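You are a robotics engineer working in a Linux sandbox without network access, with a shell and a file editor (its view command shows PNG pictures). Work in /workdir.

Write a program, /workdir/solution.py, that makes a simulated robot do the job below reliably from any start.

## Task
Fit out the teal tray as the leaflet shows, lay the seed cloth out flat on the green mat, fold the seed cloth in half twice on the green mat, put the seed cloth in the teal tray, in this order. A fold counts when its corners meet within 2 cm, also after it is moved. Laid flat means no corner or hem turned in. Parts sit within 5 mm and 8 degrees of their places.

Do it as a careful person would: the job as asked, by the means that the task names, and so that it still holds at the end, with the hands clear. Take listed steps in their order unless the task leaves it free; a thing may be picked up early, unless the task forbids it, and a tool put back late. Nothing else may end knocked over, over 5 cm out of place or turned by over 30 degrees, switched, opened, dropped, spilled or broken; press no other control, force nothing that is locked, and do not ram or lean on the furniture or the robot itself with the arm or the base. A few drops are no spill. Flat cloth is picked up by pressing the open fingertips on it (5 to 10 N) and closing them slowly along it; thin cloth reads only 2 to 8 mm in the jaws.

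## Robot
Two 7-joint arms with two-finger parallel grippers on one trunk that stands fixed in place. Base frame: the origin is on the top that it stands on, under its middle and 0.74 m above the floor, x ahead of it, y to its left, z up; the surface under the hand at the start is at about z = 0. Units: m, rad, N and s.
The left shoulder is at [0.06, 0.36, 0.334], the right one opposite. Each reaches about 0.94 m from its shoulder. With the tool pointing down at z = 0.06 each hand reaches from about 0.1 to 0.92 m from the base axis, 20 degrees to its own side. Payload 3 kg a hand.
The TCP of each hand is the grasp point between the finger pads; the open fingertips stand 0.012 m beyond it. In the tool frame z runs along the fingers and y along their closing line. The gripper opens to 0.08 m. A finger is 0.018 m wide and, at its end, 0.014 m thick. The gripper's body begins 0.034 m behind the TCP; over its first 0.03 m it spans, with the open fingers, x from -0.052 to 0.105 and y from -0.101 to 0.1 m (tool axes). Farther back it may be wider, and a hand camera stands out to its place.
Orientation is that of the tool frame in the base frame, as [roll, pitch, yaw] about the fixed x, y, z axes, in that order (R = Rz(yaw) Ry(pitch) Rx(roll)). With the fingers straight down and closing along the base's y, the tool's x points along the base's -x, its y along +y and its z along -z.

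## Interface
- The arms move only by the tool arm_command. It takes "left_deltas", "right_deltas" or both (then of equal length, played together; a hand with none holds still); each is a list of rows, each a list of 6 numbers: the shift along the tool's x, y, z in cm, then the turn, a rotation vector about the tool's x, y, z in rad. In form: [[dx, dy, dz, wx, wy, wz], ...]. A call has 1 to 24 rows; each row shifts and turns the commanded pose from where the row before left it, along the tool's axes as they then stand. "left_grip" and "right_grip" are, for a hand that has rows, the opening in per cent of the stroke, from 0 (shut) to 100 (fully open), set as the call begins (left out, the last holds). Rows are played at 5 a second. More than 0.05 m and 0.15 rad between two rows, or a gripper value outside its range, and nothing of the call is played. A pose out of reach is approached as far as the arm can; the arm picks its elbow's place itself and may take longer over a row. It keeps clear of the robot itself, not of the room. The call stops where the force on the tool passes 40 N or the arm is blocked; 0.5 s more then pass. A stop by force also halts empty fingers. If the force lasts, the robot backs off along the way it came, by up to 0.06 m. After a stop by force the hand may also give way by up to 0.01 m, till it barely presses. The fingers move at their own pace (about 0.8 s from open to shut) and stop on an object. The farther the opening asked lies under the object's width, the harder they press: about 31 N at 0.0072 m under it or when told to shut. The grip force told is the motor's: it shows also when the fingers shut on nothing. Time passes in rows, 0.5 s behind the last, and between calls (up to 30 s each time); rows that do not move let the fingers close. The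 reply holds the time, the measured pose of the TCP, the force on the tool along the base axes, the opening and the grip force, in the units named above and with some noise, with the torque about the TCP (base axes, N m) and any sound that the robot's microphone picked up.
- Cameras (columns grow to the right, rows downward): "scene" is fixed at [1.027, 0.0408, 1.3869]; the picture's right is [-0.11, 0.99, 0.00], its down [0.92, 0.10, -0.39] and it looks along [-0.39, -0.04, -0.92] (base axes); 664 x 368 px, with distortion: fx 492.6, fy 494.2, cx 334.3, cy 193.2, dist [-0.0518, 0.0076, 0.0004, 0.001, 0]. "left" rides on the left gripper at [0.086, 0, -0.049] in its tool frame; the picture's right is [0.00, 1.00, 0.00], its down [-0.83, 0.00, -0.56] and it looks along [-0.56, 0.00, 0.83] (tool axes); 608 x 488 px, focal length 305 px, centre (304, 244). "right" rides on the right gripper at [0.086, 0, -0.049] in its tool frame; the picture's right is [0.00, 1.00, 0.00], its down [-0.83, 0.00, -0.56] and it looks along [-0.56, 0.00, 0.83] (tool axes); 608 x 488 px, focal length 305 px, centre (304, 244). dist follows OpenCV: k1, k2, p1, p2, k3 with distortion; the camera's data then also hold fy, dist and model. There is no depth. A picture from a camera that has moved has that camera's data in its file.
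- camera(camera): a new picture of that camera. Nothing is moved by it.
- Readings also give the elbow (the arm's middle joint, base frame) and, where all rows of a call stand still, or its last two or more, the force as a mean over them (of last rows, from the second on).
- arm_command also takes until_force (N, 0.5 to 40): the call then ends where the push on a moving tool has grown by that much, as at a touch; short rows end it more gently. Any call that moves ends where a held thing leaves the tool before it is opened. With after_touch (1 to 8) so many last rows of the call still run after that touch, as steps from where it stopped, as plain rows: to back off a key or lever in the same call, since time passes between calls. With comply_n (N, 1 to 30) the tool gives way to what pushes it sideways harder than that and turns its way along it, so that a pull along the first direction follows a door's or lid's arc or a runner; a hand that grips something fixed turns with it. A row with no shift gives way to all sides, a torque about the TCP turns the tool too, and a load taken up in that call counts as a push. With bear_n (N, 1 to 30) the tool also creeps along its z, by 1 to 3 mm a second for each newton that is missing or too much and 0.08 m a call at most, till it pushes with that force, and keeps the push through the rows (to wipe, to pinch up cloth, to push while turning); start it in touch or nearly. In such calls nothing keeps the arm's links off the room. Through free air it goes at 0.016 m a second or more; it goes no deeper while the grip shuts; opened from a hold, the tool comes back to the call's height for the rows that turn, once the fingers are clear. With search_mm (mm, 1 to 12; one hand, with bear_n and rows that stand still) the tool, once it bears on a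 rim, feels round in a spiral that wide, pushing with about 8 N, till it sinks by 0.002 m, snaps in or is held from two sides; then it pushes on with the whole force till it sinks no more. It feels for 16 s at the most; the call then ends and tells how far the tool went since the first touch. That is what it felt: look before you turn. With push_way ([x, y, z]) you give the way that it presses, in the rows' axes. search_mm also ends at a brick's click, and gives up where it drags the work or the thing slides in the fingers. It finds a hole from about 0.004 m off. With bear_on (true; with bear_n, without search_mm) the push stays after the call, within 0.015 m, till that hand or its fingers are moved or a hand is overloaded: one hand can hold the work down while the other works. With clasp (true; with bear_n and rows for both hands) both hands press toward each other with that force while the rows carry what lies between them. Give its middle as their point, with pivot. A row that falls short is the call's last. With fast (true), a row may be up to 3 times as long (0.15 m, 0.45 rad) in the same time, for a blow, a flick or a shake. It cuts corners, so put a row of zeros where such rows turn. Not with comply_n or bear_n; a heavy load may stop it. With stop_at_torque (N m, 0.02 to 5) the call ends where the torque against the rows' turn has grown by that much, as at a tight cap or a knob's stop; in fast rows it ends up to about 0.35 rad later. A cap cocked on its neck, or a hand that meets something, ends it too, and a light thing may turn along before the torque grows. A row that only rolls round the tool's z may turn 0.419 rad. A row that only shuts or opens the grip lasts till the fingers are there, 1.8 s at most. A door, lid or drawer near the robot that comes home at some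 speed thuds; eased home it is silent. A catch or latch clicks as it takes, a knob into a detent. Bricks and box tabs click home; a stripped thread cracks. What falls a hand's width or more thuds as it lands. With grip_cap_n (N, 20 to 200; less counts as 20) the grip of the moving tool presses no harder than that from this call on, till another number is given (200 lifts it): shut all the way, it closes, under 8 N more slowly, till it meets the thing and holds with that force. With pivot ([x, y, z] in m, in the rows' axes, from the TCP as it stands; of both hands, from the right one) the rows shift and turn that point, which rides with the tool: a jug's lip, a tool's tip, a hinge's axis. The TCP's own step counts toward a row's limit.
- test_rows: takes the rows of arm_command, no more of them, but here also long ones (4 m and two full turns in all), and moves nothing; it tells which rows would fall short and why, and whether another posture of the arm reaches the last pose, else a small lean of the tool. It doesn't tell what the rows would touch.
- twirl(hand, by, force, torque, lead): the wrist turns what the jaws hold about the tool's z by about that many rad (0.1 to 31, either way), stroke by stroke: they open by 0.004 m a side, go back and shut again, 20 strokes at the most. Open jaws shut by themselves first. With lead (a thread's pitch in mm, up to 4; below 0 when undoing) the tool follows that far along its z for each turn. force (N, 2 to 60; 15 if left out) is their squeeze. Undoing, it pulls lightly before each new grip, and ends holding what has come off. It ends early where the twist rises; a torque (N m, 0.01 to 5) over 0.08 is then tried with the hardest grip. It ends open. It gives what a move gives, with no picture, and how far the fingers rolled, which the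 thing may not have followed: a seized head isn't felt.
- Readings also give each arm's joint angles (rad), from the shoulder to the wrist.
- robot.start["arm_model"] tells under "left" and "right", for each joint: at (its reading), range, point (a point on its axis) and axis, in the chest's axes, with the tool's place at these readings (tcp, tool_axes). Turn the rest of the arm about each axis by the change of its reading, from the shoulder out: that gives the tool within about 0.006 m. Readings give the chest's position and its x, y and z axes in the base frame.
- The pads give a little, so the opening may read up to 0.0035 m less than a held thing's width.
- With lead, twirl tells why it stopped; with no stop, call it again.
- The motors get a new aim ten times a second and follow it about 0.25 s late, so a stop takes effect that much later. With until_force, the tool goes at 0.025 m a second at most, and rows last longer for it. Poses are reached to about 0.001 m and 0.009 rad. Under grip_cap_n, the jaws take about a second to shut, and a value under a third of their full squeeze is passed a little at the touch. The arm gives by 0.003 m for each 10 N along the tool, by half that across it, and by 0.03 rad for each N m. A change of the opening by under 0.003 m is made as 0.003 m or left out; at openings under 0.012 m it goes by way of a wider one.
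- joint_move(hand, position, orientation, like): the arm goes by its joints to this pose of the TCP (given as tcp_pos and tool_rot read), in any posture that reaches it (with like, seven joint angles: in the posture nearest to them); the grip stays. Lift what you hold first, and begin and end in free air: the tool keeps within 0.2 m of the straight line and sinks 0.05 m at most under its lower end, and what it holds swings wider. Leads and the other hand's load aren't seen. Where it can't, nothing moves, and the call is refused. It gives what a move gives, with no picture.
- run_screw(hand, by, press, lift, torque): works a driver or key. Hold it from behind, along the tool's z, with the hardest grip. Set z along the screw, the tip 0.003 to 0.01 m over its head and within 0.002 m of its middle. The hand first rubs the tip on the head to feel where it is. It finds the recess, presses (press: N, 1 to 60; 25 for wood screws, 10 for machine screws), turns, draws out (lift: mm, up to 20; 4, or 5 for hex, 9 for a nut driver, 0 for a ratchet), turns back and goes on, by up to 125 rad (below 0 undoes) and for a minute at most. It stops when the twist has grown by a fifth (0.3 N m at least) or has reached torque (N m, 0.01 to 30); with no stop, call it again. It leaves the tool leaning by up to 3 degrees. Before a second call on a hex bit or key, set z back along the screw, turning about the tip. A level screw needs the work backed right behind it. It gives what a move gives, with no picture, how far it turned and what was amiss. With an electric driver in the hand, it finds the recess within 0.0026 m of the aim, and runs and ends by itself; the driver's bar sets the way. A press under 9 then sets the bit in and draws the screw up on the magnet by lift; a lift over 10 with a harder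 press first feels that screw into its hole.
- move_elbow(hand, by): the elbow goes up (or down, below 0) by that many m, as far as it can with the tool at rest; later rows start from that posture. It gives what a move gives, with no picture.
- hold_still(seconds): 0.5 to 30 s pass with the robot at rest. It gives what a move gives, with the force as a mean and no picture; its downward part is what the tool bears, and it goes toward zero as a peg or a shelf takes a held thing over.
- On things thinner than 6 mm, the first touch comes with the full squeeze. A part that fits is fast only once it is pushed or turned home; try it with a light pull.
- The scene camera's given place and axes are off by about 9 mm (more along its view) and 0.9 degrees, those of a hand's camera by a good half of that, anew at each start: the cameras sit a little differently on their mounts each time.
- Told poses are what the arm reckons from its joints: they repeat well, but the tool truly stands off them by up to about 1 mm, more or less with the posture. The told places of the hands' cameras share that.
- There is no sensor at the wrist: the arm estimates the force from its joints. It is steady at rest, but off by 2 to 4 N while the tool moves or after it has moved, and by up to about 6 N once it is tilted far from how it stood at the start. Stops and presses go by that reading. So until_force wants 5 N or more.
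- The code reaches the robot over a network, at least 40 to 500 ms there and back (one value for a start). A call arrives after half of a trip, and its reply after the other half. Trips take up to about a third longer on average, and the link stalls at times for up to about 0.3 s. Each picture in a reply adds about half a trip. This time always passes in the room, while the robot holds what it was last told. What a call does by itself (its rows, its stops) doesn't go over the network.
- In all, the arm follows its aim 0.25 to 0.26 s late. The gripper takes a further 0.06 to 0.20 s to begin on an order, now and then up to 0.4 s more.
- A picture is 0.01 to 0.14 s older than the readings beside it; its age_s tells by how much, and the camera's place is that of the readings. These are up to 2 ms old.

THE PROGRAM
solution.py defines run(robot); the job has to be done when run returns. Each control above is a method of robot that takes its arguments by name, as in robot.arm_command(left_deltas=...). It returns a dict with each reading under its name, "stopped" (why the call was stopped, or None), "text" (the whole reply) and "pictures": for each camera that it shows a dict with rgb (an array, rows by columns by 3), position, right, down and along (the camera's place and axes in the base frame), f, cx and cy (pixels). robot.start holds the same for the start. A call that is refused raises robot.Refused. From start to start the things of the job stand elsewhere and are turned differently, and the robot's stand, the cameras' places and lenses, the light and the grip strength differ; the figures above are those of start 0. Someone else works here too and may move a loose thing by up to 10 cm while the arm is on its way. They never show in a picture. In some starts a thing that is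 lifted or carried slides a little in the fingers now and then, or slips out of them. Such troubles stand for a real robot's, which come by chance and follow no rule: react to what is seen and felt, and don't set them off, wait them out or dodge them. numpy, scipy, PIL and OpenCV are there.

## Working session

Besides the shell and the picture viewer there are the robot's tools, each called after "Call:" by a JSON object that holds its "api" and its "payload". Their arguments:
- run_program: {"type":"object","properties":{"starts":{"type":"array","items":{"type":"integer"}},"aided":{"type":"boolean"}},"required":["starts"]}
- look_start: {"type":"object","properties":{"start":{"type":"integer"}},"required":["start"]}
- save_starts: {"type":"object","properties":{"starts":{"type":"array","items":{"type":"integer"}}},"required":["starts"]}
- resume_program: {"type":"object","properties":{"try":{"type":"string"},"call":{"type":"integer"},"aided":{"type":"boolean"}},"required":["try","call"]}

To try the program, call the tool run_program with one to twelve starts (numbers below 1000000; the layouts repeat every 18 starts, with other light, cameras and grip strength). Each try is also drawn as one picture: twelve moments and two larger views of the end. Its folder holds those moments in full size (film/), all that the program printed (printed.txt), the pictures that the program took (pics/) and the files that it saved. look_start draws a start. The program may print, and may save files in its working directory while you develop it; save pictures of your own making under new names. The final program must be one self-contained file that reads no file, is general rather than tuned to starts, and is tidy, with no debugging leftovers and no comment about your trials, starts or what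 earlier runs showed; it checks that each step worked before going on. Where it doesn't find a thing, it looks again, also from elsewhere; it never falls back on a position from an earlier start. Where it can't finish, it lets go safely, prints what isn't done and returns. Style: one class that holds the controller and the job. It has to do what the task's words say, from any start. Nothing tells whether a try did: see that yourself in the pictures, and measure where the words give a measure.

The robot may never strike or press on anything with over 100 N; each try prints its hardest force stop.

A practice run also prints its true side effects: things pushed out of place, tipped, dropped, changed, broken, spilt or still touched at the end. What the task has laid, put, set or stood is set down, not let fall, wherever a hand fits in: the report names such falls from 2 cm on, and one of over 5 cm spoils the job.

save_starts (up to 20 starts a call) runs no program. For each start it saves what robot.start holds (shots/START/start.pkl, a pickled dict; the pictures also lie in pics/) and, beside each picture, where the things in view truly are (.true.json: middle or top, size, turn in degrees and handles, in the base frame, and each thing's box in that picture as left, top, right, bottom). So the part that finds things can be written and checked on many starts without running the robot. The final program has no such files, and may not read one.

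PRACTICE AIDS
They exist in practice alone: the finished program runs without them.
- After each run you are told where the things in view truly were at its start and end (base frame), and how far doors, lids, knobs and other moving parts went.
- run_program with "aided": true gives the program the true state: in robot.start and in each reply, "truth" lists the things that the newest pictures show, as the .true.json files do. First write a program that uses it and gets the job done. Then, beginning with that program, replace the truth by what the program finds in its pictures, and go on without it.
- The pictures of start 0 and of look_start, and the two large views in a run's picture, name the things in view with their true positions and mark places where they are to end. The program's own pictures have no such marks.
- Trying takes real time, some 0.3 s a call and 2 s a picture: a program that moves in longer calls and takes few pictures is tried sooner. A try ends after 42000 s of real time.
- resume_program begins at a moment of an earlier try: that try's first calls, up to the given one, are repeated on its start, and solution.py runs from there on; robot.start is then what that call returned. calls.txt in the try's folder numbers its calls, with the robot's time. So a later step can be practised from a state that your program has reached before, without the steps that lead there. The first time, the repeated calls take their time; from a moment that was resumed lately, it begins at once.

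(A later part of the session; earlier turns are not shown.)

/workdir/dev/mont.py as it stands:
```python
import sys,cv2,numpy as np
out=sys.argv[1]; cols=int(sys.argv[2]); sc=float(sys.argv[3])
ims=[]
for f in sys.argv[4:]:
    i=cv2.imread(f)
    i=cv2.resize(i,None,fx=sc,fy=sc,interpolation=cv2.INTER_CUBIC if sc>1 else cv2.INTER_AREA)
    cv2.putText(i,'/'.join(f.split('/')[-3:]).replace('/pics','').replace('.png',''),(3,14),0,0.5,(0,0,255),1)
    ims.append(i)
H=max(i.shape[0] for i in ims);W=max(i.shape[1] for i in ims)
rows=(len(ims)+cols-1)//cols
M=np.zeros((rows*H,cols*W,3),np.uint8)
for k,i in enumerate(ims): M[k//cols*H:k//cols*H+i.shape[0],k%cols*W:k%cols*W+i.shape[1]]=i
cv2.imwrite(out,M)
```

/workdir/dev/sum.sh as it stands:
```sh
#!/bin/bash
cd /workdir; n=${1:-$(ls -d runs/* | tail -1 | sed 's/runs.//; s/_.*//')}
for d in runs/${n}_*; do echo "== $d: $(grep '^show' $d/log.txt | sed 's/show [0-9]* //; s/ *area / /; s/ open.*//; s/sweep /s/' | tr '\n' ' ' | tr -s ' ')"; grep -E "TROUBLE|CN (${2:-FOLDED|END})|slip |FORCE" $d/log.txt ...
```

Call:
{"api": "run_program", "payload": {"starts": [0,1,3,4,5,7,8,9,10,12,13,17], "aided": true}}

```text
start 0: the program ran to its end; ended at 662 s after 417 calls; force stops 0; side effects: none; picture: runs/055_start0/film.png
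truly, at the start (base frame, m): teal tray middle [0.513, 0.325, 0.016], turned 94.0 degrees; bamboo lath middle [0.463, -0.451, 0.012], turned 130.0 degrees; bamboo lath middle [0.539, -0.345, 0.022], turned 89.0 degrees; bamboo lath middle [0.54, -0.291, 0.022], turned 89.0 degrees; bamboo lath middle [0.484, -0.207, 0.01], turned -92.0 degrees; seed cloth middle [0.461, -0.041, 0.025], its own corners [[0.562, -0.03, 0.008], [0.491, -0.025, 0.001], [0.372, -0.034, 0.001], [0.482, -0.079, 0.03]], 14% lying open; green mat top [0.51, 0.005, 0.0], turned 90.0 degrees; teal tray top [0.519, 0.325, 0.016], turned 94.0 degrees; parts board middle [0.51, -0.318, 0.014], turned 89.0 degrees; leaflet middle [0.202, 0.034, 0.133], turned 77.0 degrees
truly, at the end (base frame, m): teal tray middle [0.512, 0.325, 0.016], turned 94.0 degrees; bamboo lath middle [0.516, 0.352, 0.01], turned 94.0 degrees; bamboo lath middle [0.523, 0.248, 0.01], turned 93.0 degrees; bamboo lath middle [0.513, 0.404, 0.01], turned 94.0 degrees; bamboo lath middle [0.518, 0.3, 0.01], turned -86.0 degrees; white seed label middle [0.397, 0.317, 0.053], turned 94.0 degrees; seed cloth middle [0.534, 0.312, 0.022], its own corners [[0.603, 0.238, 0.021], [0.607, 0.235, 0.021], [0.616, 0.255, 0.025], [0.608, 0.242, 0.023]], 25% lying open; green mat top [0.51, 0.005, 0.0], turned 90.0 degrees; teal tray top [0.518, 0.326, 0.016], turned 94.0 degrees; parts board middle [0.51, -0.318, 0.014], turned 89.0 degrees
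Stopped, because the tray was not found. Not done: put the cloth in the tray.

start 1: the program ran to its end; ended at 1166 s after 564 calls; force stops 0; side effects: none; picture: runs/055_start1/film.png
truly, at the start (base frame, m): teal tray middle [0.537, 0.33, 0.016], turned 84.0 degrees; bamboo lath middle [0.475, -0.436, 0.006], turned -90.0 degrees; bamboo lath middle [0.56, -0.337, 0.022], turned 90.0 degrees; bamboo lath middle [0.56, -0.283, 0.022], turned 90.0 degrees; bamboo lath middle [0.457, -0.2, 0.01], turned 90.0 degrees; white seed label middle [0.391, -0.28, 0.049], turned 90.0 degrees; seed cloth middle [0.449, -0.056, 0.022], its own corners [[0.538, -0.081, 0.011], [0.474, -0.035, 0.001], [0.375, -0.03, 0.001], [0.477, -0.103, 0.001]], 15% lying open; green mat top [0.51, 0.005, 0.0], turned 90.0 degrees; teal tray top [0.544, 0.33, 0.016], turned 84.0 degrees; parts board middle [0.53, -0.31, 0.014], turned 90.0 degrees
truly, at the end (base frame, m): teal tray middle [0.536, 0.329, 0.016], turned 85.0 degrees; bamboo lath middle [0.535, 0.25, 0.01], turned -95.0 degrees; bamboo lath middle [0.538, 0.302, 0.01], turned 85.0 degrees; bamboo lath middle [0.544, 0.353, 0.01], turned 85.0 degrees; bamboo lath middle [0.549, 0.405, 0.01], turned 85.0 degrees; white seed label middle [0.421, 0.341, 0.053], turned 85.0 degrees; seed cloth middle [0.539, -0.014, 0.002], its own corners [[0.702, 0.136, 0.011], [0.39, 0.15, 0.004], [0.38, -0.161, 0.016], [0.667, -0.15, 0.015]], 98% lying open; green mat top [0.51, 0.005, 0.0], turned 90.0 degrees; teal tray top [0.543, 0.328, 0.016], turned 85.0 degrees; leaflet middle [0.187, -0.035, 0.133], turned 99.0 degrees; parts board middle [0.53, -0.31, 0.014], turned 90.0 degrees
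Stopped, because the cloth would not lie flat. Not done: lay the cloth flat; fold the cloth twice; put the cloth in the tray.

start 3: the program ran to its end; ended at 397 s after 234 calls; force stops 0; side effects: none; picture: runs/055_start3/film.png
truly, at the start (base frame, m): teal tray middle [0.552, 0.326, 0.016], turned 78.0 degrees; bamboo lath middle [0.406, -0.376, 0.018], turned 65.0 degrees; bamboo lath middle [0.549, -0.34, 0.022], turned 79.0 degrees; bamboo lath middle [0.559, -0.287, 0.022], turned 79.0 degrees; bamboo lath middle [0.586, -0.208, 0.015], turned -88.0 degrees; white seed label middle [0.393, -0.252, 0.049], turned 79.0 degrees; seed cloth middle [0.453, -0.013, 0.026], its own corners [[0.55, 0.013, 0.021], [0.487, 0.009, 0.001], [0.355, -0.012, 0.001], [0.481, -0.047, 0.016]], 15% lying open; green mat top [0.51, 0.005, 0.0], turned 90.0 degrees; teal tray top [0.559, 0.324, 0.016], turned 78.0 degrees; parts board middle [0.524, -0.308, 0.014], turned 79.0 degrees
truly, at the end (base frame, m): teal tray middle [0.552, 0.325, 0.016], turned 78.0 degrees; bamboo lath middle [0.552, 0.299, 0.01], turned 78.0 degrees; bamboo lath middle [0.543, 0.247, 0.01], turned 78.0 degrees; bamboo lath middle [0.563, 0.349, 0.01], turned 78.0 degrees; bamboo lath middle [0.575, 0.399, 0.01], turned -102.0 degrees; white seed label middle [0.448, -0.173, 0.007], turned 5.0 degrees; seed cloth middle [0.453, -0.013, 0.026], its own corners [[0.55, 0.013, 0.021], [0.487, 0.009, 0.001], [0.355, -0.012, 0.001], [0.481, -0.047, 0.016]], 15% lying open; green mat top [0.51, 0.005, 0.0], turned 90.0 degrees; teal tray top [0.558, 0.323, 0.016], turned 78.0 degrees; parts board middle [0.524, -0.308, 0.014], turned 79.0 degrees; leaflet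 middle [0.197, 0.028, 0.133], turned 91.0 degrees
Stopped, because stopped in row 7 (left hand): the held thing left the tool; the commanded pose is now the measured one. Not done: fit out the tray; lay the cloth flat; fold the cloth twice; put the cloth in the tray.

start 4: the program ran to its end; ended at 820 s after 418 calls; force stops 0; side effects: none; picture: runs/055_start4/film.png
truly, at the start (base frame, m): teal tray middle [0.522, 0.372, 0.016], turned 94.0 degrees; bamboo lath middle [0.356, -0.233, 0.006], turned 4.0 degrees; bamboo lath middle [0.56, -0.287, 0.022], turned 90.0 degrees; bamboo lath middle [0.56, -0.233, 0.022], turned 90.0 degrees; bamboo lath middle [0.577, -0.146, 0.012], turned 175.0 degrees; white seed label middle [0.391, -0.23, 0.049], turned 90.0 degrees; seed cloth middle [0.447, 0.104, 0.026], its own corners [[0.55, 0.122, 0.013], [0.466, 0.117, 0.001], [0.357, 0.12, 0.001], [0.464, 0.063, 0.04]], 15% lying open; green mat top [0.51, 0.055, 0.0], turned 90.0 degrees; teal tray top [0.528, 0.372, 0.016], turned 94.0 degrees; parts board middle [0.53, -0.26, 0.014], turned 90.0 degrees
truly, at the end (base frame, m): teal tray middle [0.521, 0.374, 0.016], turned 94.0 degrees; bamboo lath middle [0.533, 0.297, 0.01], turned 94.0 degrees; bamboo lath middle [0.53, 0.349, 0.01], turned -86.0 degrees; bamboo lath middle [0.522, 0.453, 0.01], turned 94.0 degrees; bamboo lath middle [0.526, 0.401, 0.01], turned -86.0 degrees; white seed label middle [0.406, 0.366, 0.053], turned 94.0 degrees; seed cloth middle [0.536, 0.349, 0.02], its own corners [[0.61, 0.268, 0.032], [0.609, 0.282, 0.025], [0.613, 0.297, 0.024], [0.611, 0.268, 0.026]], 27% lying open; green mat top [0.51, 0.055, 0.0], turned 90.0 degrees; teal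 tray top [0.528, 0.374, 0.016], turned 94.0 degrees; parts board middle [0.53, -0.26, 0.014], turned 90.0 degrees
Stopped, because the tray was not found. Not done: put the cloth in the tray.

start 5: the program ran to its end; ended at 744 s after 458 calls; force stops 0; side effects: none; picture: runs/055_start5/film.png
truly, at the start (base frame, m): teal tray middle [0.509, 0.225, 0.016], turned 83.0 degrees; bamboo lath middle [0.424, -0.535, 0.011], turned 61.0 degrees; bamboo lath middle [0.519, -0.441, 0.022], turned 84.0 degrees; bamboo lath middle [0.525, -0.387, 0.022], turned 84.0 degrees; bamboo lath middle [0.422, -0.312, 0.019], turned -98.0 degrees; white seed label middle [0.357, -0.366, 0.049], turned 84.0 degrees; seed cloth middle [0.474, -0.092, 0.021], its own corners [[0.575, -0.084, 0.012], [0.502, -0.07, 0.001], [0.387, -0.08, 0.001], [0.489, -0.13, 0.001]], 17% lying open; green mat top [0.51, -0.095, 0.0], turned 90.0 degrees; teal tray top [0.515, 0.224, 0.016], turned 83.0 degrees; parts board middle [0.492, -0.411, 0.014], turned 84.0 degrees
truly, at the end (base frame, m): teal tray middle [0.51, 0.239, 0.016], turned 83.0 degrees; bamboo lath middle [0.507, 0.161, 0.01], turned -97.0 degrees; bamboo lath middle [0.514, 0.212, 0.01], turned -97.0 degrees; bamboo lath middle [0.519, 0.265, 0.01], turned -97.0 degrees; bamboo lath middle [0.526, 0.315, 0.01], turned 83.0 degrees; white seed label middle [0.396, 0.25, 0.053], turned 83.0 degrees; seed cloth middle [0.525, 0.204, 0.021], its own corners [[0.59, 0.119, 0.01], [0.592, 0.125, 0.018], [0.586, 0.119, 0.032], [0.592, 0.138, 0.029]], 24% lying open; green mat top [0.51, -0.095, 0.0], turned 90.0 degrees; teal tray top [0.517, 0.238, 0.016], turned 83.0 degrees; parts board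 middle [0.492, -0.411, 0.014], turned 84.0 degrees
Stopped, because the tray was not found. Not done: put the cloth in the tray.

start 7: the program ran to its end; ended at 849 s after 510 calls; force stops 0; side effects: none; picture: runs/055_start7/film.png
truly, at the start (base frame, m): teal tray middle [0.508, 0.233, 0.016], turned 88.0 degrees; bamboo lath middle [0.456, -0.515, 0.018], turned 108.0 degrees; bamboo lath middle [0.548, -0.435, 0.022], turned 89.0 degrees; bamboo lath middle [0.549, -0.381, 0.022], turned 89.0 degrees; bamboo lath middle [0.512, -0.314, 0.022], turned 94.0 degrees; white seed label middle [0.381, -0.374, 0.049], turned 89.0 degrees; seed cloth middle [0.515, -0.073, 0.024], its own corners [[0.618, -0.055, 0.026], [0.548, -0.05, 0.001], [0.447, -0.044, 0.001], [0.551, -0.106, 0.001]], 15% lying open; green mat top [0.51, -0.095, 0.0], turned 90.0 degrees; teal tray top [0.515, 0.232, 0.016], turned 88.0 degrees; parts board middle [0.519, -0.408, 0.014], turned 89.0 degrees; leaflet middle [0.195, -0.077, 0.133], turned 90.0 degrees
truly, at the end (base frame, m): teal tray middle [0.508, 0.244, 0.016], turned 91.0 degrees; bamboo lath middle [0.517, 0.165, 0.01], turned 91.0 degrees; bamboo lath middle [0.514, 0.271, 0.01], turned 91.0 degrees; bamboo lath middle [0.515, 0.218, 0.01], turned 91.0 degrees; bamboo lath middle [0.514, 0.321, 0.01], turned 91.0 degrees; white seed label middle [0.394, 0.241, 0.053], turned 91.0 degrees; seed cloth middle [0.525, 0.208, 0.019], its own corners [[0.601, 0.135, 0.033], [0.601, 0.135, 0.031], [0.594, 0.134, 0.026], [0.595, 0.134, 0.02]], 27% lying open; green mat top [0.51, -0.095, 0.0], turned 90.0 degrees; teal tray top [0.515, 0.244, 0.016], turned 91.0 degrees; parts board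 middle [0.519, -0.408, 0.014], turned 89.0 degrees
Stopped, because the tray was not found. Not done: put the cloth in the tray.

start 8: the program ran to its end; ended at 983 s after 564 calls; force stops 0; side effects: none; picture: runs/055_start8/film.png
truly, at the start (base frame, m): teal tray middle [0.53, 0.331, 0.016], turned 84.0 degrees; bamboo lath middle [0.58, -0.466, 0.016], turned 148.0 degrees; bamboo lath middle [0.547, -0.345, 0.022], turned 94.0 degrees; bamboo lath middle [0.543, -0.291, 0.022], turned 94.0 degrees; bamboo lath middle [0.599, -0.211, 0.016], turned 101.0 degrees; white seed label middle [0.374, -0.3, 0.049], turned 94.0 degrees; seed cloth middle [0.433, 0.049, 0.026], its own corners [[0.541, 0.042, 0.011], [0.457, 0.052, 0.002], [0.346, 0.091, 0.001], [0.447, 0.005, 0.024]], 15% lying open; green mat top [0.51, 0.005, 0.0], turned 90.0 degrees; teal tray top [0.537, 0.33, 0.016], turned 84.0 degrees; parts board middle [0.515, -0.32, 0.014], turned 94.0 degrees; leaflet middle [0.196, -0.021, 0.133], turned 81.0 degrees
truly, at the end (base frame, m): teal tray middle [0.53, 0.331, 0.016], turned 84.0 degrees; bamboo lath middle [0.529, 0.254, 0.01], turned -96.0 degrees; bamboo lath middle [0.534, 0.305, 0.01], turned -96.0 degrees; bamboo lath middle [0.545, 0.408, 0.01], turned -96.0 degrees; bamboo lath middle [0.54, 0.356, 0.01], turned 84.0 degrees; white seed label middle [0.416, 0.342, 0.053], turned 85.0 degrees; seed cloth middle [0.546, -0.068, 0.004], its own corners [[0.618, -0.141, 0.005], [0.617, -0.142, 0.004], [0.629, -0.137, 0.01], [0.628, -0.138, 0.004]], 27% lying open; green mat top [0.51, 0.005, 0.0], turned 90.0 degrees; teal tray top [0.537, 0.33, 0.016], turned 84.0 degrees; parts board middle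 [0.515, -0.32, 0.014], turned 94.0 degrees; leaflet middle [0.196, -0.021, 0.133], turned 81.0 degrees
Stopped, because a fold did not come out square. Not done: fold the cloth twice; put the cloth in the tray.

start 9: the program ran to its end; ended at 798 s after 488 calls; force stops 0; side effects: none; picture: runs/055_start9/film.png
truly, at the start (base frame, m): teal tray middle [0.514, 0.329, 0.016], turned 95.0 degrees; bamboo lath middle [0.581, -0.47, 0.011], turned -138.0 degrees; bamboo lath middle [0.539, -0.342, 0.022], turned 90.0 degrees; bamboo lath middle [0.539, -0.288, 0.022], turned 90.0 degrees; bamboo lath middle [0.509, -0.213, 0.016], turned 76.0 degrees; white seed label middle [0.37, -0.286, 0.049], turned 90.0 degrees; seed cloth middle [0.452, -0.017, 0.021], its own corners [[0.558, -0.043, 0.018], [0.473, -0.025, 0.001], [0.359, -0.014, 0.001], [0.484, -0.042, 0.034]], 17% lying open; green mat top [0.51, 0.005, 0.0], turned 90.0 degrees; teal tray top [0.521, 0.33, 0.016], turned 95.0 degrees; parts board middle [0.509, -0.315, 0.014], turned 90.0 degrees; leaflet middle [0.163, -0.013, 0.133], turned 91.0 degrees
truly, at the end (base frame, m): teal tray middle [0.514, 0.329, 0.016], turned 95.0 degrees; bamboo lath middle [0.528, 0.253, 0.01], turned -85.0 degrees; bamboo lath middle [0.524, 0.304, 0.01], turned 95.0 degrees; bamboo lath middle [0.518, 0.356, 0.01], turned 95.0 degrees; bamboo lath middle [0.511, 0.407, 0.01], turned 96.0 degrees; white seed label middle [0.399, 0.318, 0.053], turned 94.0 degrees; seed cloth middle [0.544, 0.017, 0.002], its own corners [[0.614, -0.144, 0.007], [0.614, 0.17, 0.001], [0.617, 0.176, 0.012], [0.618, -0.136, 0.005]], 50% lying open; green mat top [0.51, 0.005, 0.0], turned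 90.0 degrees; teal tray top [0.521, 0.33, 0.016], turned 95.0 degrees; parts board middle [0.509, -0.315, 0.014], turned 90.0 degrees; leaflet middle [0.163, -0.013, 0.133], turned 91.0 degrees
Stopped, because a fold did not come out square. Not done: fold the cloth twice; put the cloth in the tray.

start 10: the program ran to its end; ended at 1153 s after 606 calls; force stops 0; side effects: pressed on back wall with the arm or base; picture: runs/055_start10/film.png
truly, at the start (base frame, m): teal tray middle [0.533, 0.38, 0.016], turned 90.0 degrees; bamboo lath middle [0.497, -0.38, 0.006], turned -90.0 degrees; bamboo lath middle [0.56, -0.287, 0.022], turned 90.0 degrees; bamboo lath middle [0.56, -0.233, 0.022], turned 90.0 degrees; bamboo lath middle [0.326, -0.303, 0.006], turned -13.0 degrees; white seed label middle [0.391, -0.23, 0.049], turned 90.0 degrees; seed cloth middle [0.478, 0.079, 0.027], its own corners [[0.579, 0.058, 0.011], [0.503, 0.089, 0.001], [0.398, 0.093, 0.001], [0.481, 0.034, 0.029]], 14% lying open; teal tray top [0.54, 0.38, 0.016], turned 90.0 degrees; parts board middle [0.53, -0.26, 0.014], turned 90.0 degrees
truly, at the end (base frame, m): teal tray middle [0.535, 0.397, 0.016], turned 88.0 degrees; bamboo lath middle [0.54, 0.319, 0.01], turned 88.0 degrees; bamboo lath middle [0.542, 0.424, 0.01], turned -92.0 degrees; bamboo lath middle [0.544, 0.474, 0.01], turned 87.0 degrees; bamboo lath middle [0.541, 0.371, 0.01], turned 88.0 degrees; white seed label middle [0.419, 0.399, 0.053], turned 88.0 degrees; seed cloth middle [0.551, 0.369, 0.022], its own corners [[0.622, 0.293, 0.017], [0.621, 0.298, 0.02], [0.618, 0.283, 0.018], [0.622, 0.309, 0.019]], 25% lying open; green mat top [0.51, 0.055, 0.0], turned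 90.0 degrees; teal tray top [0.541, 0.397, 0.016], turned 88.0 degrees; parts board middle [0.53, -0.26, 0.014], turned 90.0 degrees
Stopped, because the tray was not found. Not done: put the cloth in the tray.

start 12: the program ran to its end; ended at 788 s after 483 calls; force stops 0; side effects: none; picture: runs/055_start12/film.png
truly, at the start (base frame, m): teal tray middle [0.536, 0.227, 0.016], turned 79.0 degrees; bamboo lath middle [0.569, -0.535, 0.015], turned 63.0 degrees; bamboo lath middle [0.556, -0.444, 0.022], turned 91.0 degrees; bamboo lath middle [0.555, -0.39, 0.022], turned 91.0 degrees; bamboo lath middle [0.612, -0.336, 0.022], turned 86.0 degrees; white seed label middle [0.386, -0.39, 0.049], turned 91.0 degrees; seed cloth middle [0.513, -0.054, 0.021], its own corners [[0.611, -0.07, 0.013], [0.545, -0.035, 0.001], [0.427, -0.02, 0.001], [0.536, -0.104, 0.001]], 15% lying open; green mat top [0.51, -0.095, 0.0], turned 90.0 degrees; teal tray top [0.542, 0.225, 0.016], turned 79.0 degrees; parts board middle [0.526, -0.417, 0.014], turned 91.0 degrees; leaflet middle [0.208, -0.085, 0.133], turned 83.0 degrees
truly, at the end (base frame, m): teal tray middle [0.538, 0.241, 0.016], turned 80.0 degrees; bamboo lath middle [0.531, 0.163, 0.01], turned 79.0 degrees; bamboo lath middle [0.55, 0.266, 0.01], turned 80.0 degrees; bamboo lath middle [0.559, 0.316, 0.01], turned 80.0 degrees; bamboo lath middle [0.54, 0.214, 0.01], turned 79.0 degrees; white seed label middle [0.425, 0.262, 0.053], turned 80.0 degrees; seed cloth middle [0.548, 0.204, 0.022], its own corners [[0.586, 0.118, 0.033], [0.608, 0.12, 0.023], [0.606, 0.115, 0.025], [0.6, 0.131, 0.025]], 25% lying open; green mat top [0.51, -0.095, 0.0], turned 90.0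 degrees; teal tray top [0.545, 0.239, 0.016], turned 80.0 degrees; parts board middle [0.526, -0.417, 0.014], turned 91.0 degrees
Stopped, because the tray was not found. Not done: put the cloth in the tray.

start 13: the program ran to its end; ended at 471 s after 278 calls; force stops 0; side effects: none; picture: runs/055_start13/film.png
truly, at the start (base frame, m): teal tray middle [0.535, 0.322, 0.016], turned 94.0 degrees; bamboo lath middle [0.502, -0.472, 0.01], turned -58.0 degrees; bamboo lath middle [0.55, -0.338, 0.022], turned 80.0 degrees; bamboo lath middle [0.56, -0.284, 0.022], turned 80.0 degrees; bamboo lath middle [0.569, -0.231, 0.022], turned 80.0 degrees; white seed label middle [0.394, -0.251, 0.049], turned 80.0 degrees; seed cloth middle [0.49, -0.059, 0.021], its own corners [[0.587, -0.042, 0.018], [0.52, -0.035, 0.001], [0.401, -0.048, 0.001], [0.523, -0.089, 0.001]], 16% lying open; green mat top [0.51, 0.005, 0.0], turned 90.0 degrees; teal tray top [0.542, 0.322, 0.016], turned 94.0 degrees; parts board middle [0.525, -0.306, 0.014], turned 80.0 degrees; leaflet middle [0.202, 0.021, 0.133], turned 93.0 degrees
truly, at the end (base frame, m): teal tray middle [0.535, 0.32, 0.016], turned 94.0 degrees; bamboo lath middle [0.546, 0.242, 0.01], turned -86.0 degrees; bamboo lath middle [0.544, 0.296, 0.01], turned 94.0 degrees; bamboo lath middle [0.537, 0.398, 0.01], turned 94.0 degrees; bamboo lath middle [0.541, 0.347, 0.01], turned 93.0 degrees; white seed label middle [0.42, 0.313, 0.053], turned 94.0 degrees; seed cloth middle [0.522, 0.051, 0.013], its own corners [[0.546, 0.145, 0.001], [0.601, 0.016, 0.002], [0.551, 0.091, 0.035], [0.43, -0.025, 0.001]], 23% lying open; green mat top [0.51, 0.005, 0.0], turned 90.0 degrees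; teal tray top [0.542, 0.321, 0.016], turned 94.0 degrees; parts board middle [0.525, -0.306, 0.014], turned 80.0 degrees; leaflet middle [0.202, 0.021, 0.133], turned 93.0 degrees
Stopped, because stopped in row 3 (left hand): the arm was blocked (arm near the other arm); the commanded pose is now the measured one. Not done: lay the cloth flat; fold the cloth twice; put the cloth in the tray.

start 17: the program ran to its end; ended at 777 s after 473 calls; force stops 0; side effects: none; picture: runs/055_start17/film.png
truly, at the start (base frame, m): teal tray middle [0.522, 0.37, 0.016], turned 86.0 degrees; bamboo lath middle [0.461, -0.39, 0.012], turned -86.0 degrees; bamboo lath middle [0.539, -0.297, 0.022], turned 95.0 degrees; bamboo lath middle [0.535, -0.243, 0.022], turned 95.0 degrees; bamboo lath middle [0.529, -0.156, 0.006], turned -85.0 degrees; white seed label middle [0.366, -0.255, 0.049], turned 95.0 degrees; seed cloth middle [0.513, 0.03, 0.025], its own corners [[0.621, 0.017, 0.031], [0.548, 0.04, 0.001], [0.424, 0.037, 0.001], [0.541, 0.002, 0.033]], 15% lying open; green mat top [0.51, 0.055, 0.0], turned 90.0 degrees; teal tray top [0.529, 0.37, 0.016], turned 86.0 degrees; parts board middle [0.507, -0.273, 0.014], turned 95.0 degrees; leaflet middle [0.189, 0.063, 0.133], turned 84.0 degrees
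truly, at the end (base frame, m): teal tray middle [0.523, 0.375, 0.016], turned 87.0 degrees; bamboo lath middle [0.531, 0.402, 0.01], turned 87.0 degrees; bamboo lath middle [0.528, 0.349, 0.01], turned 87.0 degrees; bamboo lath middle [0.534, 0.452, 0.01], turned 87.0 degrees; bamboo lath middle [0.525, 0.297, 0.01], turned -93.0 degrees; white seed label middle [0.408, 0.383, 0.053], turned 87.0 degrees; seed cloth middle [0.542, 0.36, 0.022], its own corners [[0.612, 0.291, 0.018], [0.613, 0.279, 0.026], [0.616, 0.281, 0.028], [0.61, 0.288, 0.017]], 24% lying open; green mat top [0.51, 0.055, 0.0], turned 90.0 degrees; teal tray top [0.53, 0.375, 0.016], turned 87.0 degrees; parts board middle [0.507, -0.273, 0.014], turned 95.0 degrees
Stopped, because the tray was not found. Not done: put the cloth in the tray.
```

```bash
cd /workdir; dev/sum.sh 055 "FOLDED|MISSED|spine|stowed|opened" | sed 's/ pairs/ p/' ; ls runs/055_start0/pics | tail -4
```

```text
== runs/055_start0:  0.12 0.23 0.57 s0.97 s0.97 FLAT 0.98 fold 0.98 fold 0.50 stack 0.26 
   CN FOLDED [[612,-157,6],[615,-151,5],[614,163,1],[613,155,3]] p 7 8 all 320 0.009
   CN FOLDED [[613,-146,3],[616,-141,3],[619,-138,10],[619,-142,6]] p 4 6 all 12 0.014
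   CN spine [[614,-143,4],[617,-138,3],[621,-132,10],[619,-138,7]] p 4 6 all 14 0.039
   CN stowed [[604,231,21],[606,230,20],[615,250,26],[609,235,23]] p 2 7 all 23 0.05
   CN opened [[603,238,21],[607,235,21],[616,255,25],[608,242,23]] p 5 7 all 22 0.044
TROUBLE the tray was not found
== runs/055_start1:  0.12 0.27 0.54 0.53 0.37 0.50 0.28 0.37 0.40 0.25 0.33 0.36 0.71 0.79 
TROUBLE what was held slipped from the fingers
TROUBLE what was held slipped from the fingers
TROUBLE what was held slipped from the fingers
 852.7 slip      l [404  87  17] F[0 0 1] w0.0 g17 | r [405 -76  18] F[-2  3  1] w3.0 g7 | stopped in row 5 (left hand): the held thing left the tool;
 936.6 slip      l [541 165 381] F[ 0 -1  0] w4.6 g21 | r [ 541 -157  381] F[-2  2  1] w0.0 g16 | stopped in row 5 (right hand): the held thing left t
== runs/055_start10:  0.11 0.22 0.21 0.36 0.36 0.35 0.34 0.34 0.53 0.74 s0.90 FLAT 0.99 fold 0.99 fold 0.51 stack 0.26 
TROUBLE the right hand could not get to its place
 632.4 slip      l [541 190 378] F[-2  0  1] w0.0 g22 | r [540 -78 379] F[-1 -1  0] w4.6 g9 | stopped in row 4 (left hand): the force on the tool chan
   CN FOLDED [[615,-108,1],[614,206,9],[614,209,11],[617,-100,3]] p 4 8 all 317 0.012
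   CN FOLDED [[618,-109,1],[612,-119,5],[610,-128,1],[620,-104,2]] p 5 10 all 26 0.019
   CN spine [[618,-106,1],[611,-114,7],[611,-126,1],[620,-101,2]] p 5 12 all 27 0.045
   CN stowed [[622,287,17],[621,294,20],[618,278,18],[622,304,19]] p 8 10 all 26 0.055
   CN opened [[622,293,17],[621,298,20],[618,283,17],[622,309,19]] p 6 11 all 26 0.052
TROUBLE the tray was not found
== runs/055_start12:  0.13 0.31 0.38 0.65 FLAT 1.00 fold 1.00 fold 0.51 stack 0.25 
TROUBLE what was held slipped from the fingers
TROUBLE what was held slipped from the fingers
   CN FOLDED [[615,61,6],[613,-250,3],[613,-256,1],[613,57,5]] p 5 6 all 317 0.011
   CN FOLDED [[598,-256,11],[625,-233,3],[625,-239,1],[612,-248,8]] p 6 16 all 36 0.022
   CN spine [[599,-255,11],[626,-232,3],[626,-238,1],[612,-240,7]] p 6 15 all 36 0.041
   CN stowed [[585,116,33],[607,118,23],[605,113,25],[599,129,26]] p 6 14 all 24 0.05
   CN opened [[586,118,33],[608,120,23],[606,115,25],[600,131,25]] p 6 14 all 24 0.048
TROUBLE the tray was not found
== runs/055_start13:  0.13 0.31 
== runs/055_start17:  0.13 0.30 0.49 s0.90 s0.90 s0.91 s0.91 0.91 FLAT 1.01 fold 1.01 fold 0.52 stack 0.28 
   CN FOLDED [[615,-102,7],[615,210,5],[614,216,4],[614,-102,1]] p 6 6 all 318 0.01
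   CN FOLDED [[606,-104,3],[611,-122,9],[612,-120,11],[606,-103,1]] p 2 3 all 21 0.021
   CN spine [[607,-112,3],[609,-125,11],[611,-123,13],[606,-111,1]] p 2 3 all 18 0.046
   CN stowed [[612,290,18],[614,278,26],[616,280,28],[611,288,17]] p 2 3 all 15 0.059
   CN opened [[612,291,18],[613,279,26],[616,281,28],[610,289,17]] p 3 4 all 15 0.049
TROUBLE the tray was not found
== runs/055_start3: 
TROUBLE a lath could not be taken
== runs/055_start4:  0.12 0.31 0.80 FLAT 0.99 fold 0.99 fold 0.51 fold 0.50 stack 0.26 
   CN FOLDED [[613,-103,5],[612,205,7],[611,219,1],[615,-99,1]] p 6 15 all 322 0.011
   CN MISSED [[614,-99,5],[611,207,5],[606,214,7],[616,-95,1]] p 6 9 all 313 0.011
   CN FOLDED [[614,-92,4],[615,-90,5],[613,-84,10],[616,-87,1]] p 2 5 all 10 0.015
   CN spine [[615,-100,5],[615,-96,6],[614,-82,10],[617,-95,1]] p 4 5 all 19 0.038
   CN stowed [[610,268,33],[609,282,25],[613,297,24],[611,268,26]] p 7 14 all 31 0.048
   CN opened [[610,268,32],[609,282,25],[613,297,24],[611,268,26]] p 6 14 all 30 0.038
TROUBLE the tray was not found
== runs/055_start5:  0.15 0.34 0.31 0.71 s0.98 s0.98 FLAT 0.98 fold 0.98 fold 0.51 stack 0.26 
 450.4 slip      l [539   6 381] F[ 1  2 -2] w1.6 g41 | r [ 540 -195  380] F[0 0 0] w0.8 g41 |  rt558
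   CN FOLDED [[614,-254,1],[616,-244,5],[615,68,2],[614,63,1]] p 5 11 all 322 0.011
   CN FOLDED [[615,-240,1],[616,-231,3],[611,-253,6],[613,-238,14]] p 9 13 all 23 0.022
   CN spine [[613,-259,1],[615,-251,3],[609,-272,6],[611,-249,15]] p 8 13 all 25 0.044
   CN stowed [[590,119,10],[592,125,18],[586,119,32],[592,138,29]] p 10 16 all 27 0.052
   CN opened [[590,119,10],[592,125,18],[586,119,32],[592,138,29]] p 10 16 all 27 0.045
TROUBLE the tray was not found
== runs/055_start7:  0.12 0.38 0.39 0.37 s0.85 s0.86 s0.86 s0.88 s0.88 s0.88 0.87 FLAT 1.00 fold 1.00 fold 0.52 stack 0.26 
   CN FOLDED [[613,68,1],[613,62,3],[615,-251,7],[615,-250,1]] p 6 6 all 319 0.009
   CN FOLDED [[620,-250,13],[618,-251,12],[613,-248,3],[613,-247,1]] p 2 2 all 14 0.016
   CN spine [[622,-256,14],[621,-258,12],[616,-255,3],[615,-253,1]] p 3 3 all 15 0.035
   CN stowed [[600,134,34],[600,133,32],[593,132,26],[594,132,21]] p 2 5 all 14 0.046
   CN opened [[601,135,33],[601,135,31],[594,134,26],[595,134,20]] p 2 6 all 14 0.033
TROUBLE the tray was not found
== runs/055_start8:  0.11 0.22 0.42 0.65 0.92 s0.98 s0.97 s0.98 0.98 s0.99 FLAT 1.00 fold 1.00 fold 0.51 BAD 0.27 
TROUBLE what was held slipped from the fingers
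TROUBLE what was held slipped from the fingers
   CN FOLDED [[615,-148,18],[613,-151,8],[616,166,1],[617,159,6]] p 9 11 all 317 0.018
   CN FOLDED [[618,-141,5],[617,-142,4],[629,-137,10],[628,-138,4]] p 2 6 all 14 0.015
TROUBLE a fold did not come out square
== runs/055_start9:  0.15 0.29 0.32 0.32 0.45 0.43 FLAT 0.99 fold 0.99 fold 0.52 fold 0.51 fold 0.51 fold 0.51 BAD 0.51 
TROUBLE a lath could not be taken
   CN FOLDED [[613,-156,6],[615,162,1],[616,166,9],[616,-148,5]] p 9 9 all 322 0.011
   CN MISSED [[613,-151,7],[609,164,1],[615,168,11],[616,-144,5]] p 8 12 all 319 0.014
   CN MISSED [[613,-151,7],[611,164,1],[617,169,11],[616,-144,5]] p 8 13 all 320 0.014
   CN MISSED [[614,-148,6],[613,169,1],[616,175,12],[617,-140,5]] p 9 13 all 323 0.015
   CN MISSED [[614,-144,7],[614,170,1],[617,176,12],[618,-136,5]] p 9 13 all 320 0.015
TROUBLE a fold did not come out square
462_left.json
462_left.png
464_left.json
464_left.png
```

```bash
cd /workdir && python3 dev/mont.py v/a.png 4 1.0 $(for k in 1 2 3; do for s in 0 4 7 17; do echo runs/055_start$s/snap_0$k.png; done; done); python3 dev/mont.py v/b.png 4 0.66 $(for s in 0 4 7 17; do ls runs/055_start$s/pics/*left.png | tail -3 | head -1; done); for s in 0 4 5 7 8 9 10 12 17; do echo $s $(awk '/CN FOLDED/{f=1} f&&/lifted/' runs/055_start$s/log.txt | grep -o "l \[[^|]*" | grep -o "w.*"); done
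```

```text
0 w6.3 g13 w6.4 g31
4 w2.9 g8 w9.1 g36 w2.9 g37
5 w4.0 g8 w3.2 g40
7 w6.6 g17 w4.7 g34
8 w7.1 g9
9 w2.9 g7 w2.9 g8 w2.9 g10 w2.6 g41
10 w3.5 g28 w3.3 g29
12 w3.6 g24 w3.2 g24
17 w5.9 g20 w5.5 g26
```

View /workdir/v/a.png

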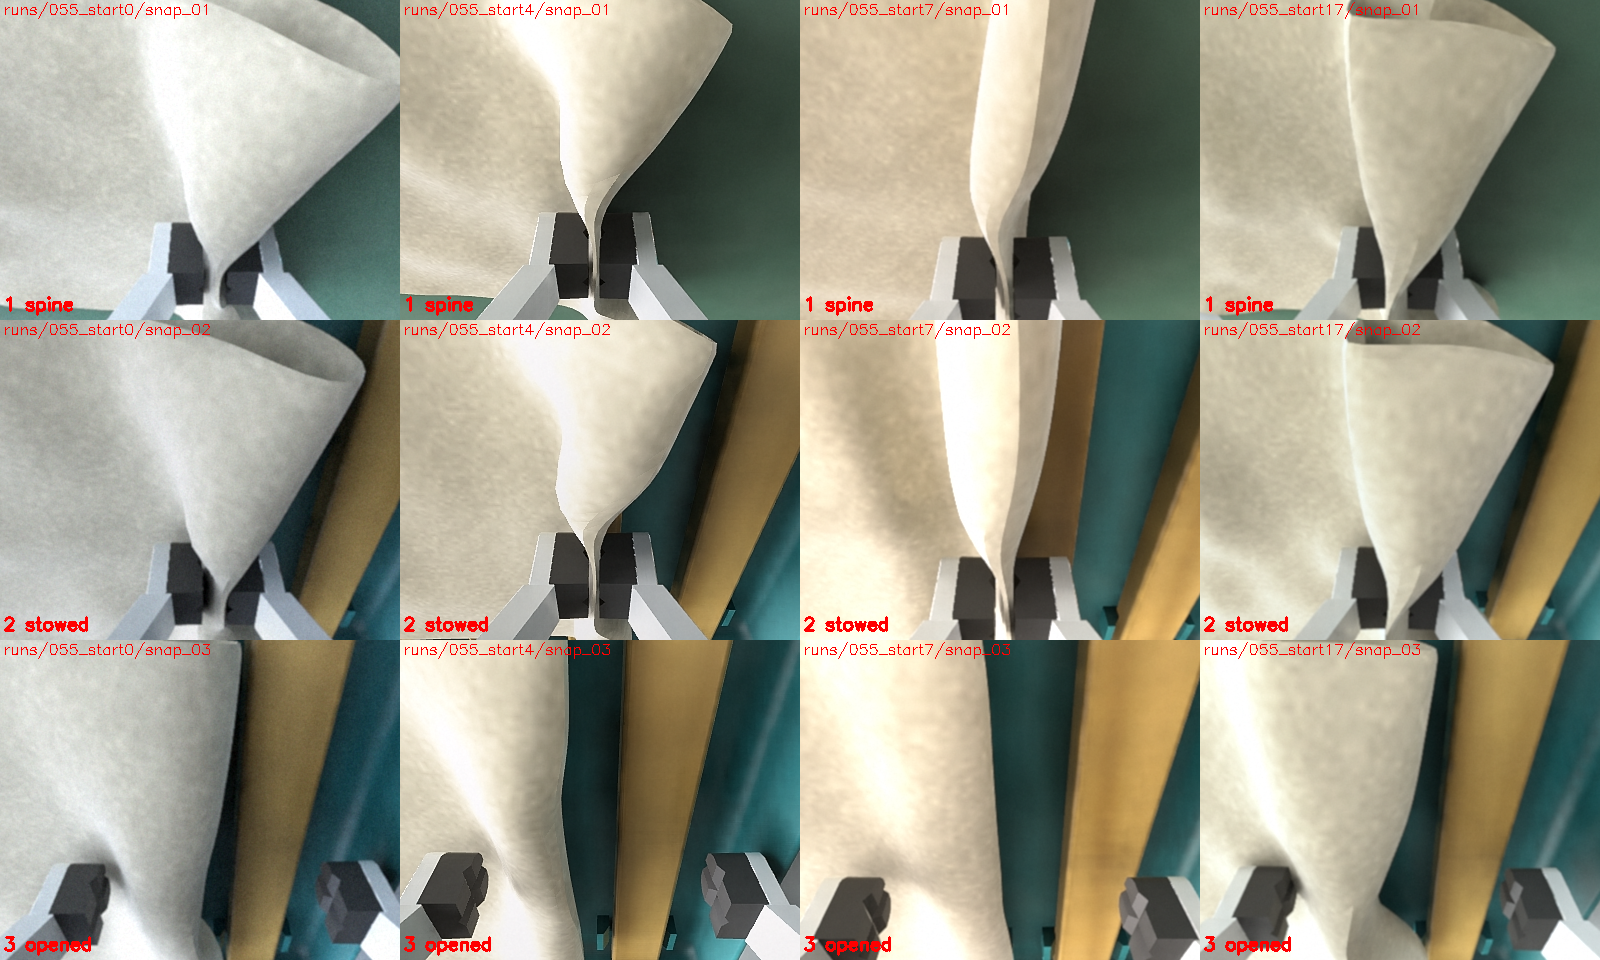

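View /workdir/v/b.png

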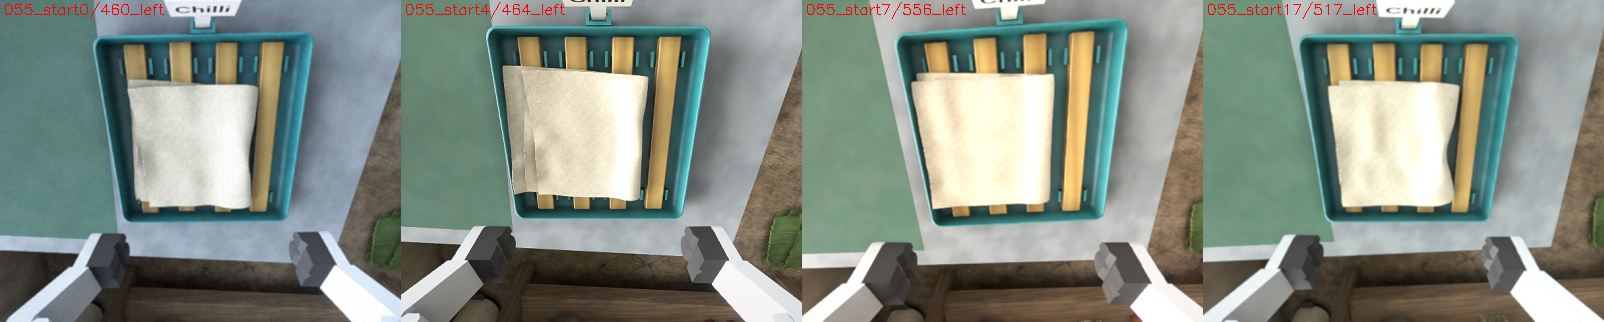

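```bash
cd /workdir && for s in 0 7 17 10 12 5; do echo "== $s"; awk '/CN FOLDED/{f++} f==1&&/CN (pinched|over|laid|open|swept)|far| laid | pinch /' runs/055_start$s/log.txt | sed 's/ pairs.*all//; s/| r.*//' | cut -c1-110; grep stayed runs/055_start$s/log.txt | tail -1; done
```

```text
== 0
 544.5 pinch     l [544 124  14] F[-2  3  9] w6.7 g14 
   CN pinched [[612,-154,6],[615,-149,6],[598,156,4],[595,140,47]] 310 0.047
   far [ 538. -153.] -1.613 0.157 near [534. 158.] 1.584
   CN over [[612,-154,6],[615,-149,6],[577,-34,73],[581,-39,88]] 145 0.097
 552.0 laid      l [ 549 -118   21] F[0 1 1] w6.4 g13 
   CN laid [[612,-154,7],[615,-148,7],[604,-84,8],[600,-100,42]] 70 0.042
   CN open [[612,-155,4],[615,-149,4],[618,-147,10],[617,-151,7]] 12 0.015
   CN swept [[613,-152,4],[616,-146,3],[619,-144,10],[619,-148,7]] 12 0.014
   CN swept [[614,-150,4],[617,-145,3],[620,-142,10],[619,-146,7]] 12 0.013
   CN swept [[613,-146,3],[616,-141,3],[619,-138,10],[619,-142,6]] 12 0.014
   stayed [-0.8  0.6 -2.1] 0.59
== 7
 733.7 pinch     l [545  30  14] F[-1  3  8] w6.6 g17 
   CN pinched [[595,62,3],[598,58,9],[615,-250,7],[615,-249,1]] 313 0.029
   far [ 541. -254.] -1.572 0.161 near [535.  63.] 1.594
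   CN over [[589,-139,72],[593,-141,77],[615,-250,7],[615,-249,1]] 134 0.097
 741.5 laid      l [ 550 -217   19] F[0 0 1] w6.6 g18 
   CN laid [[608,-186,9],[608,-190,15],[613,-248,12],[614,-249,1]] 64 0.048
   CN open [[621,-251,15],[620,-253,12],[615,-250,3],[615,-249,1]] 15 0.02
   CN swept [[622,-251,15],[621,-252,12],[616,-249,3],[616,-248,1]] 16 0.017
   CN swept [[619,-254,15],[618,-255,12],[613,-252,3],[613,-251,1]] 16 0.017
   CN swept [[620,-250,13],[618,-251,12],[613,-248,3],[613,-247,1]] 14 0.016
   stayed [ 2.3 -0.1  6.6] 0.42
== 17
 659.8 pinch     l [544 179  14] F[5 1 7] w6.4 g21 
   CN pinched [[615,-101,7],[597,207,15],[591,209,9],[614,-101,1]] 311 0.033
   far [ 538. -102.] -1.597 0.163 near [535. 213.] 1.569
   CN over [[615,-101,6],[592,4,85],[580,5,74],[614,-101,1]] 136 0.103
 667.6 laid      l [550 -67  20] F[ 1 -2  1] w5.9 g20 
   CN laid [[607,-111,8],[610,-51,12],[606,-43,8],[607,-110,1]] 68 0.041
   CN open [[607,-112,8],[617,-80,40],[611,-42,8],[607,-112,1]] 70 0.043
   CN swept [[607,-108,3],[609,-125,13],[611,-123,15],[606,-108,1]] 21 0.021
   CN swept [[605,-106,3],[608,-123,13],[610,-120,15],[605,-105,1]] 22 0.021
   CN swept [[606,-104,3],[610,-122,10],[612,-120,12],[606,-103,1]] 21 0.021
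   stayed [ 0.8  1.7 10.3] 0.54
== 10
1019.4 pinch     l [546 174  14] F[-1  2 10] w3.5 g28 
   CN pinched [[616,-104,1],[580,197,38],[578,175,59],[618,-96,3]] 305 0.059
   far [542. -97.] -1.523 0.168 near [537. 209.] 1.548
   CN over [[616,-104,1],[566,-7,106],[574,-60,108],[618,-96,3]] 151 0.113
1028.0 laid      l [550 -60  21] F[-1  0  3] w3.5 g28 
   CN laid [[619,-104,1],[566,-35,40],[574,-97,34],[621,-96,2]] 95 0.04
   CN open [[619,-104,1],[550,-11,7],[615,-121,1],[621,-96,2]] 128 0.039
   CN swept [[617,-108,1],[611,-114,10],[611,-126,1],[620,-102,2]] 26 0.021
   CN swept [[617,-109,1],[612,-115,8],[611,-127,1],[620,-103,2]] 26 0.019
   CN swept [[618,-109,1],[612,-119,5],[610,-128,1],[620,-104,2]] 26 0.019
   stayed [ 3.   1.4 19.8] 0.46
== 12
 677.3 pinch     l [546  25  14] F[0 4 8] w6.8 g7 
   CN pinched [[592,45,27],[614,-246,3],[614,-253,1],[580,43,23]] 300 0.037
   far [ 535. -253.] -1.577 0.154 near [536.  59.] 1.568
   CN over [[605,-186,93],[614,-246,3],[614,-253,1],[589,-179,95]] 122 0.098
 685.4 laid      l [ 544 -217   21] F[0 1 2] w3.6 g24 
   CN laid [[595,-238,35],[619,-247,3],[620,-253,1],[579,-206,35]] 71 0.035
   CN open [[598,-251,19],[623,-240,3],[624,-246,1],[592,-237,35]] 48 0.035
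   CN swept [[601,-250,15],[626,-235,3],[626,-242,1],[608,-246,17]] 32 0.025
   CN swept [[598,-252,15],[623,-237,3],[623,-243,1],[606,-247,17]] 32 0.024
   CN swept [[598,-256,11],[625,-233,3],[625,-239,1],[612,-248,8]] 36 0.022
   stayed [ 1.6 -1.1 -2.6] 0.57
== 5
 633.0 pinch     l [544  30  14] F[0 3 8] w4.0 g9 
   CN pinched [[616,-251,1],[617,-241,5],[596,49,23],[584,57,24]] 311 0.038
   far [ 536. -250.] -1.591 0.152 near [534.  64.] 1.609
   CN over [[616,-251,1],[617,-241,5],[616,-173,83],[603,-161,87]] 125 0.096
 640.4 laid      l [ 548 -215   23] F[-2  1  5] w4.0 g9 
   CN laid [[612,-251,1],[614,-242,4],[612,-219,19],[598,-204,25]] 55 0.044
   CN open [[614,-251,1],[616,-242,5],[606,-259,18],[599,-236,32]] 38 0.032
   CN swept [[615,-247,1],[616,-238,3],[611,-260,7],[612,-244,15]] 23 0.022
   CN swept [[614,-245,1],[615,-236,3],[610,-258,7],[611,-242,14]] 23 0.022
   CN swept [[615,-240,1],[616,-231,3],[611,-253,6],[613,-238,14]] 23 0.022
   stayed [ 3.1 -1.3 -1.7] 0.55
```

```bash
cd /workdir && grep -h TRIAL runs/054_*/log.txt | wc -l; python3 - <<'E'
import glob,re,cv2,numpy as np
R=[]
for d in sorted(glob.glob('/workdir/runs/054_*')):
    T=[l for l in open(d+'/log.txt') if l.startswith('TRIAL')]
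    for k,l in enumerate(T):
        w=l.split(); R.append((w[1],float(w[-2]),d+'/snap_%02d.png'%(k+1),k))
R=sorted([r for r in R if r[0] in('v3','v0','v4')],key=lambda r:r[1])
R=[R[i] for i in np.linspace(0,len(R)-1,15).round().astype(int)]
ims=[cv2.resize(cv2.imread(r[2]),None,fx=0.8,fy=0.8) for r in R]
cv2.imwrite('/workdir/v/a.png',np.vstack([np.hstack(ims[i:i+5]) for i in (0,5,10)]))
E
```

```text
54
```

View /workdir/v/a.png

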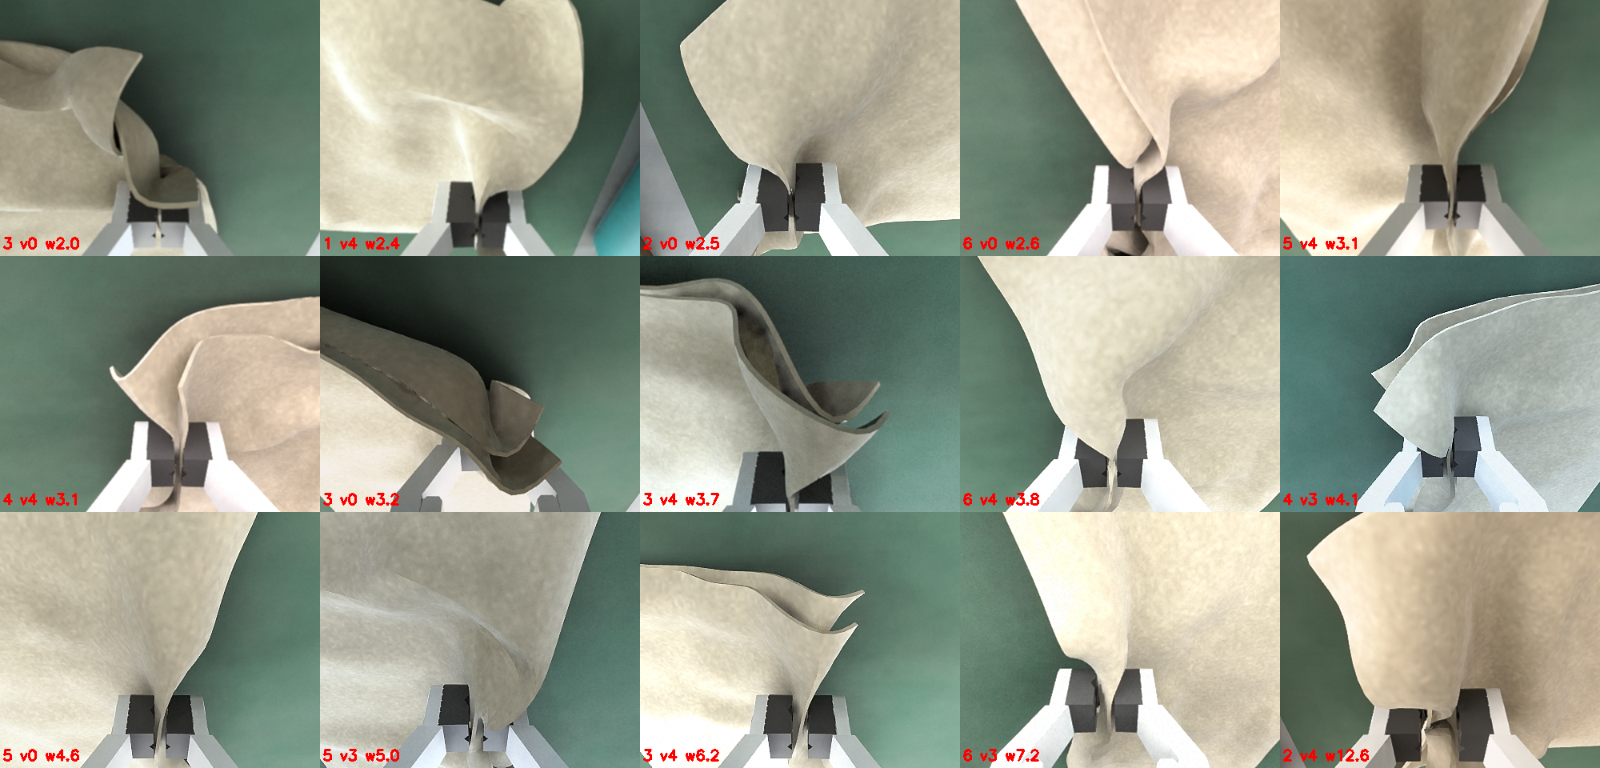

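```bash
cd /workdir && python3 - <<'E'
import glob,re,cv2,numpy as np
rows=[]
for s in (0,7,17,10,12,5):
    d='/workdir/runs/055_start%d'%s
    n=[int(l.split()[1]) for l in open(d+'/log.txt') if re.match(r'show \d+ (stack|fold area 0.5)',l)]
    a,b=[cv2.imread(d+'/show_%02d.png'%k)[150:370,50:300] for k in n[-2:]]
    c=cv2.imread(d+'/corner_01.png'); c=cv2.resize(c,None,fx=220/320,fy=220/320)[:,247:]
    rows.append(np.hstack([cv2.addWeighted(a,0.3,b,0.7,0),c]))
cv2.imwrite('/workdir/v/a.png',np.vstack([np.hstack(rows[i:i+2]) for i in (0,2,4)]))
E
```

```text
(no output)
```

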